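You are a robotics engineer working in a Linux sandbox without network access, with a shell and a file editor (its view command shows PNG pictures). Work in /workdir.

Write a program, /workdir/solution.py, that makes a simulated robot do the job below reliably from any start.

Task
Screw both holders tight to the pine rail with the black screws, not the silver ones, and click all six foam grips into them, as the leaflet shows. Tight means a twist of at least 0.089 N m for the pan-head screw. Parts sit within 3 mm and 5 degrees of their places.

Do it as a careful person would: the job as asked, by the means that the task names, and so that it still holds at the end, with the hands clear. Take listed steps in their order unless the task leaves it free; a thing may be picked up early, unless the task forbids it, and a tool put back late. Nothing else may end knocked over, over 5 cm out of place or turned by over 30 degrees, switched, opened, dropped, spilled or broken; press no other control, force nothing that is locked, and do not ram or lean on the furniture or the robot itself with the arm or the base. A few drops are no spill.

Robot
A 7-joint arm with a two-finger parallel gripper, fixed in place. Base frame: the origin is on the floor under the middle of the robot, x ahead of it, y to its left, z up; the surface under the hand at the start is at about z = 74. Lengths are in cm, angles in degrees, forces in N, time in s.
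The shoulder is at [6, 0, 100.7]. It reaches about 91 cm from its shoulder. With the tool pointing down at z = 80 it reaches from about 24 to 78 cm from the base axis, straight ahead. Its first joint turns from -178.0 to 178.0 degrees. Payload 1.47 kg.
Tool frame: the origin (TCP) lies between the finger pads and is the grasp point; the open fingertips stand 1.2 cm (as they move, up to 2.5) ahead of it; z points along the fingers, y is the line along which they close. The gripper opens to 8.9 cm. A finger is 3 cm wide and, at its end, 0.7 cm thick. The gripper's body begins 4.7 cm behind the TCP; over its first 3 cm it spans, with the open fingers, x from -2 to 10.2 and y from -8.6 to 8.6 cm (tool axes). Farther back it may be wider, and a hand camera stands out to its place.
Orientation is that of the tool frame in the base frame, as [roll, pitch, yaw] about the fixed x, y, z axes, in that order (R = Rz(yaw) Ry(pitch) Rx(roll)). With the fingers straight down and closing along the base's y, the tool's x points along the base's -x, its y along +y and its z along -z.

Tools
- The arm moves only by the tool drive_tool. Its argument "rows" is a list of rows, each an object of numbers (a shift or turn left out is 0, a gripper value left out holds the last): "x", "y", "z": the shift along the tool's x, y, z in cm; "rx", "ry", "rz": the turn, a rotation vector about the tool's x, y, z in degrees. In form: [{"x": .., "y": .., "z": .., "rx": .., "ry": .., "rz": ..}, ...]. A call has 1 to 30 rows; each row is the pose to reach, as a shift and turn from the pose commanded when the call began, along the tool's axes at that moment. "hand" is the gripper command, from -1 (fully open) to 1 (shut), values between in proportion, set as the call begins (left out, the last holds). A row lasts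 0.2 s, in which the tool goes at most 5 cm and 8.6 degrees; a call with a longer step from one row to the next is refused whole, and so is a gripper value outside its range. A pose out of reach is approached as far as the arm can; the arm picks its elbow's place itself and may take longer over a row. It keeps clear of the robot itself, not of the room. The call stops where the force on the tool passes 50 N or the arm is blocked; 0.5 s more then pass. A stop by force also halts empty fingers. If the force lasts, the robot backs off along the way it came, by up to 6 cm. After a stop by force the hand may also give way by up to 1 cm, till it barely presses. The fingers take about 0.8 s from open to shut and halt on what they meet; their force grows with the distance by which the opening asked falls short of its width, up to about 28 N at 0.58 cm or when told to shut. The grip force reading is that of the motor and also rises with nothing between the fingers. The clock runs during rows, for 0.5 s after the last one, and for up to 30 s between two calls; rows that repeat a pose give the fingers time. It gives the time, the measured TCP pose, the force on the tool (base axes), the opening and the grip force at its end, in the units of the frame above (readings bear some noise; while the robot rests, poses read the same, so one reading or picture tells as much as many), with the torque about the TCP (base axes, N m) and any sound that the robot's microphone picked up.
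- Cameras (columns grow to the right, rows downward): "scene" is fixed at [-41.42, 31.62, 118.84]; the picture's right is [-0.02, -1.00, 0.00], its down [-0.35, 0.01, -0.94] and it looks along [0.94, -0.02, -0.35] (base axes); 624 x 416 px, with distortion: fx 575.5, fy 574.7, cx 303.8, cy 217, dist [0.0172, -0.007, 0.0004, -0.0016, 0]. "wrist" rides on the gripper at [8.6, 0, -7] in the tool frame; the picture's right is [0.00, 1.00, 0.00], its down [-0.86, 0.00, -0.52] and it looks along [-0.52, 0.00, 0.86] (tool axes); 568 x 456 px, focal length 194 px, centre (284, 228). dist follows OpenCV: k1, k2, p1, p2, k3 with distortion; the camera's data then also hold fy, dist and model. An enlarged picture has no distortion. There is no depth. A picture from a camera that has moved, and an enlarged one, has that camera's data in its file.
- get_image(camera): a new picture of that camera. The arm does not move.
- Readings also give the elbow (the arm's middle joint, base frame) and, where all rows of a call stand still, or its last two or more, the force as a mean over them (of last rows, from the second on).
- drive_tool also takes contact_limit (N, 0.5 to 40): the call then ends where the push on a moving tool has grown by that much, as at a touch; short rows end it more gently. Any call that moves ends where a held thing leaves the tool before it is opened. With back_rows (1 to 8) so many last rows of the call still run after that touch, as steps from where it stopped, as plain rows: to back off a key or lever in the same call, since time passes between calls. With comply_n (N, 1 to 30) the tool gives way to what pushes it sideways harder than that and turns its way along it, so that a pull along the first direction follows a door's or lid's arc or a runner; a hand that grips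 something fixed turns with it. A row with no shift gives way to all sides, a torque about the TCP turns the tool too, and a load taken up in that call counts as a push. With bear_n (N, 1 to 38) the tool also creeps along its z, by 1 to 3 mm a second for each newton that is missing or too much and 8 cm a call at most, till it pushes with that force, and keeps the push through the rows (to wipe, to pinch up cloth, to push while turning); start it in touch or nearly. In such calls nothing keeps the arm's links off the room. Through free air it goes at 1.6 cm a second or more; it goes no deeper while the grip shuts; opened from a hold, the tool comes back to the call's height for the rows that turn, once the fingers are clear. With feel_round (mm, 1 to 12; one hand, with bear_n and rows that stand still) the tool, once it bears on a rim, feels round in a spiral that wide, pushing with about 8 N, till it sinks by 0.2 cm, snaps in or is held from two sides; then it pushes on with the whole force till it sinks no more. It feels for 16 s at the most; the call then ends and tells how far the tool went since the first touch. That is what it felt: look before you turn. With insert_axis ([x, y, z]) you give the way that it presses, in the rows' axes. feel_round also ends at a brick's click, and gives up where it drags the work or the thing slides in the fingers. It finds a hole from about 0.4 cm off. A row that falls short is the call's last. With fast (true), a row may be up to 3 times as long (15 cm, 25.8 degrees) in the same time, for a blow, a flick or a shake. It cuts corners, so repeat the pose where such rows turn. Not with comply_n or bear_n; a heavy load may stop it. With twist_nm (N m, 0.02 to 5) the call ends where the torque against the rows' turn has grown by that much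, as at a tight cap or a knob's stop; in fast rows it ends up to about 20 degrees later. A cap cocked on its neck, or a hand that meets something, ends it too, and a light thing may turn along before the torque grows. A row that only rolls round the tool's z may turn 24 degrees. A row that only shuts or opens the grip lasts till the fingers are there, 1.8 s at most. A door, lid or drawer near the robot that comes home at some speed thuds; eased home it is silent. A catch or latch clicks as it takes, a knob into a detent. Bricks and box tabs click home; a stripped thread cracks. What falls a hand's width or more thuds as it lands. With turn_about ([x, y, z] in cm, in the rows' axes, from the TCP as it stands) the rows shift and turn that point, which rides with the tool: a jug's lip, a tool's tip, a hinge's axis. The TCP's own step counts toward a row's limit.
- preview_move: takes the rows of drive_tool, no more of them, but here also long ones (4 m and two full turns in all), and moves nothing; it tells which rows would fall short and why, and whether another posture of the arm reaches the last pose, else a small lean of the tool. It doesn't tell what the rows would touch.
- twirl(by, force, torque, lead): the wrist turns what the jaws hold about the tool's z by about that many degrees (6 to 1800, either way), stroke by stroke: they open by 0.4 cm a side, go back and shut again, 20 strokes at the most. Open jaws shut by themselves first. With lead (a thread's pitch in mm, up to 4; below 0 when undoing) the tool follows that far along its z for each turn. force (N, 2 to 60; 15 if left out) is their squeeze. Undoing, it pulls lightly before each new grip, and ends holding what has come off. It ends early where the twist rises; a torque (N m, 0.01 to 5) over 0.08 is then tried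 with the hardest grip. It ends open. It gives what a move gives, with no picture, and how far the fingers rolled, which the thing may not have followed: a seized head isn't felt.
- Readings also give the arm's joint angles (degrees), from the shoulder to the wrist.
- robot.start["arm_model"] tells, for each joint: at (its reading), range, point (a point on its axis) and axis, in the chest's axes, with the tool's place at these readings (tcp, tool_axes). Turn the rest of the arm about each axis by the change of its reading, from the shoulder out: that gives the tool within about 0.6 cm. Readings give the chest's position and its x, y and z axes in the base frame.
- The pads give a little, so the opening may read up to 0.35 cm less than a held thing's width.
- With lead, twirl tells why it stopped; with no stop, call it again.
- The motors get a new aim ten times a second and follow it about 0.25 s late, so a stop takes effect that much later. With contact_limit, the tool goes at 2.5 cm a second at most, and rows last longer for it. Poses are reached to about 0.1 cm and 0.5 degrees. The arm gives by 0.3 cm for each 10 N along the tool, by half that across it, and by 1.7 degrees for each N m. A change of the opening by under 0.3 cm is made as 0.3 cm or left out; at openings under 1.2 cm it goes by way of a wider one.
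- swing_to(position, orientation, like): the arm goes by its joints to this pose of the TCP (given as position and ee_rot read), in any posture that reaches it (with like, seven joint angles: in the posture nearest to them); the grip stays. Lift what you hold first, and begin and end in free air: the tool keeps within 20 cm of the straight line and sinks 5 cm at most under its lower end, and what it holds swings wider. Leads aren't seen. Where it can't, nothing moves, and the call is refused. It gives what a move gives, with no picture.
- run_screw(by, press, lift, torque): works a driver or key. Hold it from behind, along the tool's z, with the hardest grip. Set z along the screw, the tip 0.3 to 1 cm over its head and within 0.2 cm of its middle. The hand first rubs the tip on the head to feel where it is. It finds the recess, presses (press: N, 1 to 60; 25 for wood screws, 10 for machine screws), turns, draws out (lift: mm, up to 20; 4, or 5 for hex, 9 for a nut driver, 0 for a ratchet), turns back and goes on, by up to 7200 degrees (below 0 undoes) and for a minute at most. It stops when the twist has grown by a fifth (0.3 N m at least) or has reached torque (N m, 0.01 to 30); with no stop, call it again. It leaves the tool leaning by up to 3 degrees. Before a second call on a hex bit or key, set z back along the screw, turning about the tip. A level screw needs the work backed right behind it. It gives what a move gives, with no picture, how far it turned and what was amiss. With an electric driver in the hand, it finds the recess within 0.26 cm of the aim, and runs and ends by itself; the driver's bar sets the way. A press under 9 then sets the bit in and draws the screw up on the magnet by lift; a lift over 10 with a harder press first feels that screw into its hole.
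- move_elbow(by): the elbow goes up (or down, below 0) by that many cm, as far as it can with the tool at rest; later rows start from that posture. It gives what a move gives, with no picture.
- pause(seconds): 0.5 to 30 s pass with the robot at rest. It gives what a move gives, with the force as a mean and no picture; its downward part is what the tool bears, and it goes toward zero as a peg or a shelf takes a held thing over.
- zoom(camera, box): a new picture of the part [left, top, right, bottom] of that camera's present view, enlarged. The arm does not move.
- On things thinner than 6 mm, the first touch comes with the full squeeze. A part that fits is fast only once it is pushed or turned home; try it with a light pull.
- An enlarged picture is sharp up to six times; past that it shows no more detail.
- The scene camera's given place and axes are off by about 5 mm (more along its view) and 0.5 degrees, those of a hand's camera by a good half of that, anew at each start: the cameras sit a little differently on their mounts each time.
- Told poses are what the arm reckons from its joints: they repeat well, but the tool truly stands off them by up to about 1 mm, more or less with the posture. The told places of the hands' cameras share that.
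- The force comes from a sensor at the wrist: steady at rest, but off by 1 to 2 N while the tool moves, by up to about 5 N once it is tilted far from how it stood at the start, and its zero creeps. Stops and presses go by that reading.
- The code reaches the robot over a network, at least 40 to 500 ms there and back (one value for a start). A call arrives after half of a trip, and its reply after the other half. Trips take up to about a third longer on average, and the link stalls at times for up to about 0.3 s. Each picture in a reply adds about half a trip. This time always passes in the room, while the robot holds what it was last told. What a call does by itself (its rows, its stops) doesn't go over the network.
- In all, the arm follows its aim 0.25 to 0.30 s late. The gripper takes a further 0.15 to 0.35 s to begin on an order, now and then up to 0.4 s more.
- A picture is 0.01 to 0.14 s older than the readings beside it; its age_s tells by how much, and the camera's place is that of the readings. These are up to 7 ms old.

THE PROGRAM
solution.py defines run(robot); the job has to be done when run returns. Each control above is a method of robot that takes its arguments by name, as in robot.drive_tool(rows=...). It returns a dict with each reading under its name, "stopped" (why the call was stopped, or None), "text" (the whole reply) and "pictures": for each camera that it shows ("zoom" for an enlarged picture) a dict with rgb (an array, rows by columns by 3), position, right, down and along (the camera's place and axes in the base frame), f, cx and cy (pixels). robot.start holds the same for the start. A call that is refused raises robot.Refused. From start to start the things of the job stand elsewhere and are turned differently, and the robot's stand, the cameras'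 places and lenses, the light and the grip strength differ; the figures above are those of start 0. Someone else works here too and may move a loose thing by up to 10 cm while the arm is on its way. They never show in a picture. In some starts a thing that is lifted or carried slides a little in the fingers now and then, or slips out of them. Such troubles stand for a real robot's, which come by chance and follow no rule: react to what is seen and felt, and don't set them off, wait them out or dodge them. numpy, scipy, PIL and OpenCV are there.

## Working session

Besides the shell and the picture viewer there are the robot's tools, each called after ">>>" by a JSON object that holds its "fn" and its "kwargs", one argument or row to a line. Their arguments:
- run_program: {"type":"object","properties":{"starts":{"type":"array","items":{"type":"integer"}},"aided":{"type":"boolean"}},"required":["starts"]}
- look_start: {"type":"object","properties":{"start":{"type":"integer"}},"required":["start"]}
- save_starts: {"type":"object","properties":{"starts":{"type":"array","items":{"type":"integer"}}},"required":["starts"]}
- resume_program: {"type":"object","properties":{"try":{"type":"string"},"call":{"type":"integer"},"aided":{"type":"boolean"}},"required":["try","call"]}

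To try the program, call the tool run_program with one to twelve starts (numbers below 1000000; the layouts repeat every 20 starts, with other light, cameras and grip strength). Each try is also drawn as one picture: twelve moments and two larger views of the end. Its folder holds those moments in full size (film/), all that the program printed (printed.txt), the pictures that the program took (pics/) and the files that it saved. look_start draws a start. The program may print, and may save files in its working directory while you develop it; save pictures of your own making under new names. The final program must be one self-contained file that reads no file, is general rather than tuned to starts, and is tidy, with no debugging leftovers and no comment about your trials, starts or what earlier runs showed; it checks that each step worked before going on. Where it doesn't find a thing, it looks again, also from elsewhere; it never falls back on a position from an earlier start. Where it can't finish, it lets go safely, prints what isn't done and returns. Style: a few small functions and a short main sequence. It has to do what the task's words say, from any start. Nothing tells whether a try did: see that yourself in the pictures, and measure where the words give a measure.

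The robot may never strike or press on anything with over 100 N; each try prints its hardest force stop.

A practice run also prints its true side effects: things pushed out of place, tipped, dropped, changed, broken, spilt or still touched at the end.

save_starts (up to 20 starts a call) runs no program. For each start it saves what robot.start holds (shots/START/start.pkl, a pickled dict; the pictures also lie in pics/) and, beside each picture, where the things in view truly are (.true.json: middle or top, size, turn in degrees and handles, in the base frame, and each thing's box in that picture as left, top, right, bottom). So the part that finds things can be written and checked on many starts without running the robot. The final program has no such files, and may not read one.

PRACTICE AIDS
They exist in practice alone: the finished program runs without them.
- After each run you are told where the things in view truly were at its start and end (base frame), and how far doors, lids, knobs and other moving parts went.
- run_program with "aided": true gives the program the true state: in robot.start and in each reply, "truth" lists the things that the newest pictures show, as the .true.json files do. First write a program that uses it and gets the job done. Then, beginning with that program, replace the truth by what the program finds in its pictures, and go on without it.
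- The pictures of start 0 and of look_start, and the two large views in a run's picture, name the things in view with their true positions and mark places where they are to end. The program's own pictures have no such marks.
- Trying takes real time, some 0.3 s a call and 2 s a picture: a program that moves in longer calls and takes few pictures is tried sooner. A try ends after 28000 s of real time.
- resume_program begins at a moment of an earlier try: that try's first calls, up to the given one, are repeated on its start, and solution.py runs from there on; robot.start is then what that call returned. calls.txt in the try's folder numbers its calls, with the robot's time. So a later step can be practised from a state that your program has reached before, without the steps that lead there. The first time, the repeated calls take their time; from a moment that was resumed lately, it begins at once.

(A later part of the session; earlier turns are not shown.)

>>> {"fn": "run_program", "kwargs": {
  "starts": [0,1,2,3,4,5,6,7,8,9],
  "aided": true
}}

```text
start 0: the program ran to its end; ended at 27 s after 25 calls; force stops 0; side effects: none; picture: runs/010_start0/film.png
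truly, at the start (base frame, cm): three-slot holder middle [35.6, 22.0, 77.0], turned -33.0 degrees; three-slot holder middle [53.5, 1.1, 77.0], turned -88.0 degrees; foam grip middle [34.1, 44.5, 75.3], turned 52.0 degrees; foam grip middle [30.5, 54.1, 75.3], turned -176.0 degrees; foam grip middle [20.9, 54.9, 75.3], turned 51.0 degrees; foam grip middle [57.0, 49.4, 75.3], turned -62.0 degrees; foam grip middle [48.2, 50.4, 75.3], turned 104.0 degrees; foam grip middle [37.4, 50.3, 75.3], turned 106.0 degrees; pan-head screw middle [72.2, -6.0, 74.3], turned 178.0 degrees; boxed screw middle [23.3, 34.3, 74.7], turned -147.0 degrees; rack top rail middle [59.6, 21.0, 75.9], turned -45.0 degrees; boxed screw middle [21.4, 32.4, 74.7], turned 85.0 degrees; screw carton middle [20.7, 34.4, 74.8], turned -41.0 degrees; boxed screw middle [20.2, 36.6, 74.7], turned -88.0 degrees; boxed screw middle [18.5, 34.9, 74.7], turned -102.0 degrees
truly, at the end (base frame, cm): three-slot holder middle [35.6, 22.0, 77.0], turned -33.0 degrees; three-slot holder middle [53.5, 1.1, 77.0], turned -88.0 degrees; foam grip middle [34.1, 44.5, 75.3], turned 52.0 degrees; foam grip middle [30.5, 54.1, 75.3], turned -176.0 degrees; foam grip middle [20.9, 54.9, 75.3], turned 51.0 degrees; foam grip middle [57.0, 49.4, 75.3], turned -62.0 degrees; foam grip middle [48.2, 50.4, 75.3], turned 104.0 degrees; foam grip middle [37.4, 50.3, 75.3], turned 106.0 degrees; pan-head screw middle [72.2, -6.0, 74.3], turned 178.0 degrees; rack top rail middle [59.6, 21.0, 75.9], turned -45.0 degrees; leaflet middle [81.9, 37.1, 87.3], turned -36.0 degrees; screw block middle [72.7, -13.3, 75.1], turned -45.0 degrees; electric cross screwdriver middle [89.0, -6.3, 89.9], turned -16.0 degrees;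 way bar (green end pushed in: it drives in; red: o middle [88.8, -6.7, 84.8], slid to 0.5 (shut -0.5, open 0.5); electric cross screwdriver shaft middle [89.0, -6.2, 79.5], turned to 0.0 degrees (shut 0.0, open 360.0); tool block middle [89.0, -6.2, 77.5], turned -16.0 degrees
truly, parts that move: way bar (green end pushed in: it drives in; red: o slides from -5 (shut) to 5 (open) mm: 5 at the start, 5 to 5 on the way, 5 at the end; electric cross screwdriver shaft turns from 0 (shut) to 360 (open) degrees: 0 at the start, 0 to 0 on the way, 0 at the end

start 1: the program ran to its end; ended at 36 s after 27 calls; force stops 0; side effects: none; picture: runs/010_start1/film.png
truly, at the start (base frame, cm): three-slot holder middle [26.2, 31.8, 77.0], turned -53.0 degrees; three-slot holder middle [39.4, 31.9, 77.0], turned 129.0 degrees; foam grip middle [11.0, 62.4, 75.3], turned 130.0 degrees; foam grip middle [31.0, 66.1, 75.3], turned 146.0 degrees; foam grip middle [51.7, 49.0, 75.3], turned 110.0 degrees; foam grip middle [37.4, 60.7, 75.3], turned -138.0 degrees; foam grip middle [25.5, 71.4, 75.3], turned -171.0 degrees; foam grip middle [23.8, 61.9, 75.3], turned 165.0 degrees; pan-head screw middle [54.4, 7.6, 74.4], turned -102.0 degrees; boxed screw middle [14.3, 46.5, 74.7], turned 85.0 degrees; boxed screw middle [11.4, 49.1, 74.7], turned -102.0 degrees; boxed screw middle [16.2, 48.4, 74.7], turned -147.0 degrees; screw carton middle [13.6, 48.6, 74.8], turned -41.0 degrees; boxed screw middle [13.1, 50.8, 74.7], turned -88.0 degrees
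truly, at the end (base frame, cm): three-slot holder middle [26.2, 31.8, 77.0], turned -53.0 degrees; three-slot holder middle [39.4, 31.9, 77.0], turned 129.0 degrees; foam grip middle [11.0, 62.4, 75.3], turned 130.0 degrees; foam grip middle [31.0, 66.1, 75.3], turned 146.0 degrees; foam grip middle [51.7, 49.0, 75.3], turned 110.0 degrees; foam grip middle [37.4, 60.7, 75.3], turned -138.0 degrees; foam grip middle [25.5, 71.4, 75.3], turned -171.0 degrees; foam grip middle [23.8, 61.9, 75.3], turned 165.0 degrees; pan-head screw middle [54.4, 7.6, 74.4], turned -102.0 degrees; pan-head screw middle [53.5, 17.7, 74.3], turned -113.0 degrees; rack top rail middle [52.5, 35.1, 75.9], turned -45.0 degrees; leaflet middle [68.9, 52.8, 87.3], turned -44.0 degrees; tool block middle [82.7, 22.6, 77.5], turned -12.0 degrees; screw block middle [65.6, 0.8, 75.1], turned -45.0 degrees; boxed screw middle [16.2, 48.4, 74.7], turned -147.0 degrees
truly, parts that move: way bar (green end pushed in: it drives in; red: o slides from -5 (shut) to 5 (open) mm: 5 at the start, 5 to 5 on the way, 5 at the end; electric cross screwdriver shaft turns from 0 (shut) to 360 (open) degrees: 0 at the start, 0 to 0 on the way, 0 at the end

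start 2: the program ran to its end; ended at 29 s after 25 calls; force stops 0; side effects: none; picture: runs/010_start2/film.png
truly, at the start (base frame, cm): three-slot holder middle [19.1, 37.3, 77.0], turned -141.0 degrees; three-slot holder middle [54.2, -6.0, 77.0], turned 148.0 degrees; foam grip middle [36.4, 57.6, 75.3], turned 141.0 degrees; foam grip middle [14.8, 73.1, 75.3], turned -152.0 degrees; foam grip middle [21.0, 55.1, 75.3], turned -117.0 degrees; foam grip middle [28.9, 58.7, 75.3], turned 142.0 degrees; foam grip middle [5.3, 52.5, 75.3], turned 41.0 degrees; foam grip middle [12.4, 61.5, 75.3], turned 0.0 degrees; pan-head screw middle [52.8, 10.9, 74.3], turned -112.0 degrees; rack top rail middle [49.0, 31.6, 75.9], turned -45.0 degrees
truly, at the end (base frame, cm): three-slot holder middle [19.1, 37.3, 77.0], turned -141.0 degrees; three-slot holder middle [54.2, -6.0, 77.0], turned 148.0 degrees; foam grip middle [36.4, 57.6, 75.3], turned 141.0 degrees; foam grip middle [14.8, 73.1, 75.3], turned -152.0 degrees; foam grip middle [21.0, 55.1, 75.3], turned -117.0 degrees; foam grip middle [28.9, 58.7, 75.3], turned 142.0 degrees; foam grip middle [5.3, 52.5, 75.3], turned 41.0 degrees; foam grip middle [12.4, 61.5, 75.3], turned 0.0 degrees; pan-head screw middle [52.8, 10.9, 74.3], turned -112.0 degrees; rack top rail middle [49.0, 31.6, 75.9], turned -45.0 degrees; leaflet middle [68.4, 51.2, 87.3], turned -50.0 degrees; way bar (green end pushed in: it drives in; red: o middle [80.4, 11.2, 84.8], slid to 0.5 (shut -0.5, open 0.5); electric cross screwdriver middle [80.6, 11.6, 89.9], turned -25.0 degrees; electric cross screwdriver shaft middle [80.6, 11.6, 79.5], turned to 0.0 degrees (shut 0.0, open 360.0); tool block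 middle [80.6, 11.7, 77.5], turned -25.0 degrees; screw block middle [62.1, -2.7, 75.1], turned -45.0 degrees
truly, parts that move: way bar (green end pushed in: it drives in; red: o slides from -5 (shut) to 5 (open) mm: 5 at the start, 5 to 5 on the way, 5 at the end; electric cross screwdriver shaft turns from 0 (shut) to 360 (open) degrees: 0 at the start, 0 to 0 on the way, 0 at the end

start 3: the program ran to its end; ended at 32 s after 27 calls; force stops 0; side effects: none; picture: runs/010_start3/film.png
truly, at the start (base frame, cm): three-slot holder middle [25.5, 46.1, 77.0], turned -40.0 degrees; three-slot holder middle [40.5, 24.8, 77.0], turned -50.0 degrees; foam grip middle [21.5, 63.9, 75.3], turned -144.0 degrees; foam grip middle [14.2, 68.7, 75.3], turned 173.0 degrees; foam grip middle [45.9, 63.1, 75.3], turned 40.0 degrees; foam grip middle [44.4, 70.5, 75.3], turned -167.0 degrees; foam grip middle [18.2, 42.0, 75.3], turned -41.0 degrees; foam grip middle [25.1, 36.4, 75.3], turned 52.0 degrees; pan-head screw middle [61.1, -3.5, 74.3], turned -72.0 degrees; pan-head screw middle [33.9, 20.3, 74.3], turned -174.0 degrees; boxed screw middle [7.2, 53.6, 74.7], turned 85.0 degrees; boxed screw middle [9.1, 55.5, 74.7], turned -147.0 degrees; screw carton middle [6.6, 55.6, 74.8], turned -41.0 degrees; boxed screw middle [4.4, 56.2, 74.7], turned -102.0 degrees; boxed screw middle [6.0, 57.9, 74.7], turned -88.0 degrees; rack top rail middle [45.5, 42.2, 75.9], turned -45.0 degrees
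truly, at the end (base frame, cm): three-slot holder middle [25.5, 46.1, 77.0], turned -40.0 degrees; three-slot holder middle [40.5, 24.8, 77.0], turned -50.0 degrees; foam grip middle [21.5, 63.9, 75.3], turned -144.0 degrees; foam grip middle [14.2, 68.7, 75.3], turned 173.0 degrees; foam grip middle [45.9, 63.1, 75.3], turned 40.0 degrees; foam grip middle [44.4, 70.5, 75.3], turned -167.0 degrees; foam grip middle [18.2, 42.0, 75.3], turned -41.0 degrees; foam grip middle [25.1, 36.4, 75.3], turned 52.0 degrees; pan-head screw middle [61.1, -3.5, 74.3], turned -72.0 degrees; pan-head screw middle [33.9, 20.3, 74.3], turned -174.0 degrees; rack top rail middle [45.5, 42.2, 75.9], turned -45.0 degrees; leaflet middle [70.2, 52.4, 87.3], turned -44.0 degrees; way bar (green end pushed in: it drives in; red: o middle [74.2, 22.5, 84.8], slid to 0.5 (shut -0.5, open 0.5); electric cross screwdriver middle [74.4, 23.0, 89.9], turned -19.0 degrees; electric cross screwdriver shaft middle [74.4, 23.0, 79.5], turned to 0.0 degrees (shut 0.0, open 360.0); tool block middle [74.4, 23.1, 77.5], turned -19.0 degrees
truly, parts that move: way bar (green end pushed in: it drives in; red: o slides from -5 (shut) to 5 (open) mm: 5 at the start, 5 to 5 on the way, 5 at the end; electric cross screwdriver shaft turns from 0 (shut) to 360 (open) degrees: 0 at the start, 0 to 0 on the way, 0 at the end

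start 4: the program ran to its end; ended at 29 s after 25 calls; force stops 0; side effects: none; picture: runs/010_start4/film.png
truly, at the start (base frame, cm): three-slot holder middle [45.2, 50.8, 77.0], turned -39.0 degrees; three-slot holder middle [56.0, 12.1, 77.0], turned 134.0 degrees; foam grip middle [13.8, 38.1, 75.3], turned 145.0 degrees; foam grip middle [15.1, 56.2, 75.3], turned 1.0 degrees; foam grip middle [21.0, 73.1, 75.3], turned -23.0 degrees; foam grip middle [35.8, 67.3, 75.3], turned 158.0 degrees; foam grip middle [3.4, 67.4, 75.3], turned 122.0 degrees; foam grip middle [16.1, 45.0, 75.3], turned -165.0 degrees; pan-head screw middle [43.9, 14.3, 74.3], turned 154.0 degrees; pan-head screw middle [40.0, 11.6, 74.3], turned -97.0 degrees; rack top rail middle [45.5, 35.1, 75.9], turned -45.0 degrees; electric cross screwdriver middle [78.4, 22.5, 89.9], turned -69.0 degrees; screw block middle [58.5, 0.8, 75.1], turned -45.0 degrees; way bar (green end pushed in: it drives in; red: o middle [77.9, 22.3, 84.8], slid to 0.5 (shut -0.5, open 0.5)
truly, at the end (base frame, cm): three-slot holder middle [45.2, 50.8, 77.0], turned -39.0 degrees; three-slot holder middle [56.0, 12.1, 77.0], turned 134.0 degrees; foam grip middle [13.8, 38.1, 75.3], turned 145.0 degrees; foam grip middle [15.1, 56.2, 75.3], turned 1.0 degrees; foam grip middle [21.0, 73.1, 75.3], turned -23.0 degrees; foam grip middle [35.8, 67.3, 75.3], turned 158.0 degrees; foam grip middle [3.4, 67.4, 75.3], turned 122.0 degrees; foam grip middle [16.1, 45.0, 75.3], turned -165.0 degrees; pan-head screw middle [43.9, 14.3, 74.3], turned 154.0 degrees; pan-head screw middle [40.0, 11.6, 74.3], turned -97.0 degrees; rack top rail middle [45.5, 35.1, 75.9], turned -45.0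 degrees; leaflet middle [64.5, 56.6, 87.3], turned -41.0 degrees; electric cross screwdriver shaft middle [78.4, 22.5, 79.5], turned to 0.0 degrees (shut 0.0, open 360.0); tool block middle [78.5, 22.5, 77.5], turned -69.0 degrees; screw block middle [58.5, 0.8, 75.1], turned -45.0 degrees; boxed screw middle [9.1, 48.4, 74.7], turned -147.0 degrees
truly, parts that move: way bar (green end pushed in: it drives in; red: o slides from -5 (shut) to 5 (open) mm: 5 at the start, 5 to 5 on the way, 5 at the end; electric cross screwdriver shaft turns from 0 (shut) to 360 (open) degrees: 0 at the start, 0 to 0 on the way, 0 at the end

start 5: the program ran to its end; ended at 31 s after 25 calls; force stops 0; side effects: none; picture: runs/010_start5/film.png
truly, at the start (base frame, cm): three-slot holder middle [41.6, 19.2, 77.0], turned -61.0 degrees; three-slot holder middle [53.1, -6.0, 77.0], turned -49.0 degrees; foam grip middle [22.1, 34.9, 75.3], turned 131.0 degrees; foam grip middle [54.6, 41.8, 75.3], turned -14.0 degrees; foam grip middle [29.0, 28.2, 75.3], turned 82.0 degrees; foam grip middle [28.6, 56.9, 75.3], turned 78.0 degrees; foam grip middle [30.5, 18.0, 75.3], turned -76.0 degrees; foam grip middle [27.4, 72.6, 75.3], turned -164.0 degrees; pan-head screw middle [58.6, 3.4, 74.3], turned -112.0 degrees; pan-head screw middle [68.0, -21.2, 74.3], turned 134.0 degrees; pan-head screw middle [35.6, 13.7, 74.3], turned -151.0 degrees; rack top rail middle [52.5, 28.1, 75.9], turned -45.0 degrees; boxed screw middle [16.2, 41.4, 74.7], turned -147.0 degrees; boxed screw middle [14.3, 39.4, 74.7], turned 85.0 degrees; screw carton middle [13.6, 41.5, 74.8], turned -41.0 degrees; boxed screw middle [13.1, 43.7, 74.7], turned -88.0 degrees
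truly, at the end (base frame, cm): three-slot holder middle [41.6, 19.2, 77.0], turned -61.0 degrees; three-slot holder middle [53.1, -6.0, 77.0], turned -49.0 degrees; foam grip middle [22.1, 34.9, 75.3], turned 131.0 degrees; foam grip middle [54.6, 41.8, 75.3], turned -14.0 degrees; foam grip middle [29.0, 28.2, 75.3], turned 82.0 degrees; foam grip middle [28.6, 56.9, 75.3], turned 78.0 degrees; foam grip middle [30.5, 18.0, 75.3], turned -76.0 degrees; foam grip middle [27.4, 72.6, 75.3], turned -164.0 degrees; pan-head screw middle [58.6, 3.4, 74.3], turned -112.0 degrees; pan-head screw middle [68.0, -21.2, 74.3], turned 134.0 degrees; pan-head screw middle [35.6, 13.7, 74.3], turned -151.0 degrees; pan-head screw middle [54.4, 5.4, 74.3], turned -76.0 degrees; rack top rail middle [52.5, 28.1, 75.9], turned -45.0 degrees; leaflet middle [71.4, 49.1, 87.3], turned -53.0 degrees; way bar (green end pushed in: it drives in; red: o middle [81.3, 8.8, 84.8], slid to 0.5 (shut -0.5, open 0.5); electric cross screwdriver middle [81.7, 9.1, 89.9], turned -47.0 degrees
truly, parts that move: way bar (green end pushed in: it drives in; red: o slides from -5 (shut) to 5 (open) mm: 5 at the start, 5 to 5 on the way, 5 at the end; electric cross screwdriver shaft turns from 0 (shut) to 360 (open) degrees: 0 at the start, 0 to 0 on the way, 0 at the end

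start 6: the program ran to its end; ended at 32 s after 27 calls; force stops 0; side effects: none; picture: runs/010_start6/film.png
truly, at the start (base frame, cm): three-slot holder middle [27.6, 30.6, 77.0], turned -43.0 degrees; three-slot holder middle [48.3, 11.6, 77.0], turned -43.0 degrees; foam grip middle [24.7, 71.6, 75.3], turned -5.0 degrees; foam grip middle [29.8, 53.8, 75.3], turned -174.0 degrees; foam grip middle [19.0, 50.4, 75.3], turned -108.0 degrees; foam grip middle [58.3, 63.3, 75.3], turned -128.0 degrees; foam grip middle [5.4, 46.3, 75.3], turned -19.0 degrees; foam grip middle [39.9, 27.2, 75.3], turned -47.0 degrees; pan-head screw middle [59.4, 1.4, 74.3], turned -158.0 degrees; pan-head screw middle [35.7, 10.6, 74.3], turned -31.0 degrees; pan-head screw middle [42.3, 5.8, 74.3], turned 113.0 degrees; boxed screw middle [13.1, 43.7, 74.7], turned -88.0 degrees; boxed screw middle [11.4, 42.0, 74.7], turned -102.0 degrees; boxed screw middle [16.2, 41.4, 74.7], turned -147.0 degrees; screw carton middle [13.6, 41.5, 74.8], turned -41.0 degrees; boxed screw middle [14.3, 39.4, 74.7], turned 85.0 degrees
truly, at the end (base frame, cm): three-slot holder middle [27.6, 30.6, 77.0], turned -43.0 degrees; three-slot holder middle [48.3, 11.6, 77.0], turned -43.0 degrees; foam grip middle [24.7, 71.6, 75.3], turned -5.0 degrees; foam grip middle [29.8, 53.8, 75.3], turned -174.0 degrees; foam grip middle [19.0, 50.4, 75.3], turned -108.0 degrees; foam grip middle [58.3, 63.3, 75.3], turned -128.0 degrees; foam grip middle [5.4, 46.3, 75.3], turned -19.0 degrees; foam grip middle [39.9, 27.2, 75.3], turned -47.0 degrees; pan-head screw middle [59.4, 1.4, 74.3], turned -158.0 degrees; pan-head screw middle [35.7, 10.6, 74.3], turned -31.0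 degrees; pan-head screw middle [42.3, 5.8, 74.3], turned 113.0 degrees; rack top rail middle [52.5, 28.1, 75.9], turned -45.0 degrees; leaflet middle [75.5, 41.6, 87.3], turned -48.0 degrees; way bar (green end pushed in: it drives in; red: o middle [77.1, 1.9, 84.8], slid to 0.5 (shut -0.5, open 0.5); electric cross screwdriver middle [77.5, 2.2, 89.9], turned -49.0 degrees; electric cross screwdriver shaft middle [77.5, 2.2, 79.5], turned to 0.0 degrees (shut 0.0, open 360.0)
truly, parts that move: way bar (green end pushed in: it drives in; red: o slides from -5 (shut) to 5 (open) mm: 5 at the start, 5 to 5 on the way, 5 at the end; electric cross screwdriver shaft turns from 0 (shut) to 360 (open) degrees: 0 at the start, 0 to 0 on the way, 0 at the end

start 7: the program ran to its end; ended at 30 s after 27 calls; force stops 0; side effects: none; picture: runs/010_start7/film.png
truly, at the start (base frame, cm): three-slot holder middle [38.1, 15.5, 77.0], turned -93.0 degrees; three-slot holder middle [53.8, 1.0, 77.0], turned 155.0 degrees; foam grip middle [34.9, 50.8, 75.3], turned -52.0 degrees; foam grip middle [30.3, 43.5, 75.3], turned 151.0 degrees; foam grip middle [24.8, 49.6, 75.3], turned 39.0 degrees; foam grip middle [45.9, 48.9, 75.3], turned -19.0 degrees; foam grip middle [37.6, 60.3, 75.3], turned 19.0 degrees; foam grip middle [57.7, 34.7, 75.3], turned -44.0 degrees; pan-head screw middle [58.5, 8.7, 74.4], turned 66.0 degrees; pan-head screw middle [60.2, -12.0, 74.3], turned 175.0 degrees; pan-head screw middle [81.9, -12.4, 74.3], turned -119.0 degrees; boxed screw middle [21.4, 32.4, 74.7], turned 85.0 degrees; boxed screw middle [23.3, 34.3, 74.7], turned -147.0 degrees; screw carton middle [20.7, 34.4, 74.8], turned -41.0 degrees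; boxed screw middle [18.5, 34.9, 74.7], turned -102.0 degrees; boxed screw middle [20.2, 36.6, 74.7], turned -88.0 degrees
truly, at the end (base frame, cm): three-slot holder middle [38.1, 15.5, 77.0], turned -93.0 degrees; three-slot holder middle [53.8, 1.0, 77.0], turned 155.0 degrees; foam grip middle [34.9, 50.8, 75.3], turned -52.0 degrees; foam grip middle [30.3, 43.5, 75.3], turned 151.0 degrees; foam grip middle [24.8, 49.6, 75.3], turned 39.0 degrees; foam grip middle [45.9, 48.9, 75.3], turned -19.0 degrees; foam grip middle [37.6, 60.3, 75.3], turned 19.0 degrees; foam grip middle [57.7, 34.7, 75.3], turned -44.0 degrees; pan-head screw middle [58.5, 8.7, 74.4], turned 66.0 degrees; pan-head screw middle [60.2, -12.0, 74.3], turned 175.0 degrees; pan-head screw middle [81.9, -12.4, 74.3], turned -119.0 degrees; rack top rail middle [59.6, 21.0, 75.9], turned -45.0 degrees; leaflet middle [79.9, 37.6, 87.3], turned -58.0 degrees; way bar (green end pushed in: it drives in; red: o middle [90.4, 1.2, 84.8], slid to 0.5 (shut -0.5, open 0.5); electric cross screwdriver middle [90.9, 1.4, 89.9], turned -72.0 degrees; electric cross screwdriver shaft middle [90.9, 1.4, 79.5], turned to 0.0 degrees (shut 0.0, open 360.0)
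truly, parts that move: way bar (green end pushed in: it drives in; red: o slides from -5 (shut) to 5 (open) mm: 5 at the start, 5 to 5 on the way, 5 at the end; electric cross screwdriver shaft turns from 0 (shut) to 360 (open) degrees: 0 at the start, 0 to 0 on the way, 0 at the end

start 8: the program ran to its end; ended at 34 s after 27 calls; force stops 0; side effects: none; picture: runs/010_start8/film.png
truly, at the start (base frame, cm): three-slot holder middle [41.2, 12.7, 77.0], turned 91.0 degrees; three-slot holder middle [43.6, -21.0, 77.0], turned -96.0 degrees; foam grip middle [56.5, 29.7, 75.3], turned 43.0 degrees; foam grip middle [47.0, 39.9, 75.3], turned -109.0 degrees; foam grip middle [55.4, 36.4, 75.3], turned -12.0 degrees; foam grip middle [64.8, 38.7, 75.3], turned -175.0 degrees; foam grip middle [68.2, 29.0, 75.3], turned -33.0 degrees; foam grip middle [66.7, -6.1, 75.3], turned 9.0 degrees; boxed screw middle [38.0, 27.8, 74.7], turned 40.0 degrees; boxed screw middle [37.8, 31.6, 74.7], turned -147.0 degrees; screw carton middle [39.0, 29.7, 74.8], turned -86.0 degrees; boxed screw middle [40.7, 27.8, 74.7], turned 168.0 degrees; boxed screw middle [40.2, 31.7, 74.7], turned -133.0 degrees
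truly, at the end (base frame, cm): three-slot holder middle [41.2, 12.7, 77.0], turned 91.0 degrees; three-slot holder middle [43.6, -21.0, 77.0], turned -96.0 degrees; foam grip middle [56.5, 29.7, 75.3], turned 43.0 degrees; foam grip middle [47.0, 39.9, 75.3], turned -109.0 degrees; foam grip middle [55.4, 36.4, 75.3], turned -12.0 degrees; foam grip middle [64.8, 38.7, 75.3], turned -175.0 degrees; foam grip middle [68.2, 29.0, 75.3], turned -33.0 degrees; foam grip middle [66.7, -6.1, 75.3], turned 9.0 degrees; rack top rail middle [57.0, -7.3, 75.9], turned -90.0 degrees; leaflet middle [84.0, -1.4, 87.3], turned -92.0 degrees; electric cross screwdriver middle [57.6, -42.8, 89.9], turned -66.0 degrees; tool block middle [57.7, -42.8, 77.5], turned -66.0 degrees; screw block middle [42.0, -40.8, 75.1], turned -90.0 degrees; boxed screw middle [40.7, 27.8, 74.7], turned 168.0 degrees
truly, parts that move: way bar (green end pushed in: it drives in; red: o slides from -5 (shut) to 5 (open) mm: 5 at the start, 5 to 5 on the way, 5 at the end; electric cross screwdriver shaft turns from 0 (shut) to 360 (open) degrees: 0 at the start, 0 to 0 on the way, 0 at the end

start 9: the program ran to its end; ended at 35 s after 27 calls; force stops 0; side effects: none; picture: runs/010_start9/film.png
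truly, at the start (base frame, cm): three-slot holder middle [21.8, 35.4, 77.0], turned 120.0 degrees; three-slot holder middle [53.0, 2.9, 77.0], turned -33.0 degrees; foam grip middle [18.8, 55.4, 75.3], turned -64.0 degrees; foam grip middle [19.3, 68.5, 75.3], turned 152.0 degrees; foam grip middle [27.0, 81.7, 75.3], turned -75.0 degrees; foam grip middle [31.5, 76.1, 75.3], turned -17.0 degrees; foam grip middle [12.9, 62.9, 75.3], turned -56.0 degrees; foam grip middle [8.2, 68.7, 75.3], turned 26.0 degrees; boxed screw middle [4.4, 56.2, 74.7], turned -102.0 degrees; boxed screw middle [7.2, 53.6, 74.7], turned 85.0 degrees; screw carton middle [6.6, 55.6, 74.8], turned -41.0 degrees; boxed screw middle [6.0, 57.9, 74.7], turned -88.0 degrees; boxed screw middle [9.1, 55.5, 74.7], turned -147.0 degrees; folded teal t-shirt middle [-11.7, 84.1, 77.1], turned -44.0 degrees; folded teal t-shirt middle [-11.8, 84.6, 75.0], turned -46.0 degrees
truly, at the end (base frame, cm): three-slot holder middle [21.8, 35.4, 77.0], turned 120.0 degrees; three-slot holder middle [53.0, 2.9, 77.0], turned -33.0 degrees; foam grip middle [18.8, 55.4, 75.3], turned -64.0 degrees; foam grip middle [19.3, 68.5, 75.3], turned 152.0 degrees; foam grip middle [27.0, 81.7, 75.3], turned -75.0 degrees; foam grip middle [31.5, 76.1, 75.3], turned -17.0 degrees; foam grip middle [12.9, 62.9, 75.3], turned -56.0 degrees; foam grip middle [8.2, 68.7, 75.3], turned 26.0 degrees; pan-head screw middle [43.3, 27.8, 74.3], turned 177.0 degrees; pan-head screw middle [42.4, 21.6, 74.3], turned -77.0 degrees; rack top rail middle [45.5, 42.2, 75.9], turned -45.0 degrees; leaflet middle [55.0, 61.2, 87.3], turned -45.0 degrees; way bar (green end pushed in: it drives in; red: o middle [72.8, 19.7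, 84.8], slid to 0.5 (shut -0.5, open 0.5); electric cross screwdriver middle [72.9, 20.1, 89.9], turned -22.0 degrees; tool block middle [73.0, 20.2, 77.5], turned -22.0 degrees; screw block middle [58.5, 7.9, 75.1], turned -45.0 degrees
truly, parts that move: way bar (green end pushed in: it drives in; red: o slides from -5 (shut) to 5 (open) mm: 5 at the start, 5 to 5 on the way, 5 at the end; electric cross screwdriver shaft turns from 0 (shut) to 360 (open) degrees: 0 at the start, 0 to 0 on the way, 0 at the end
```

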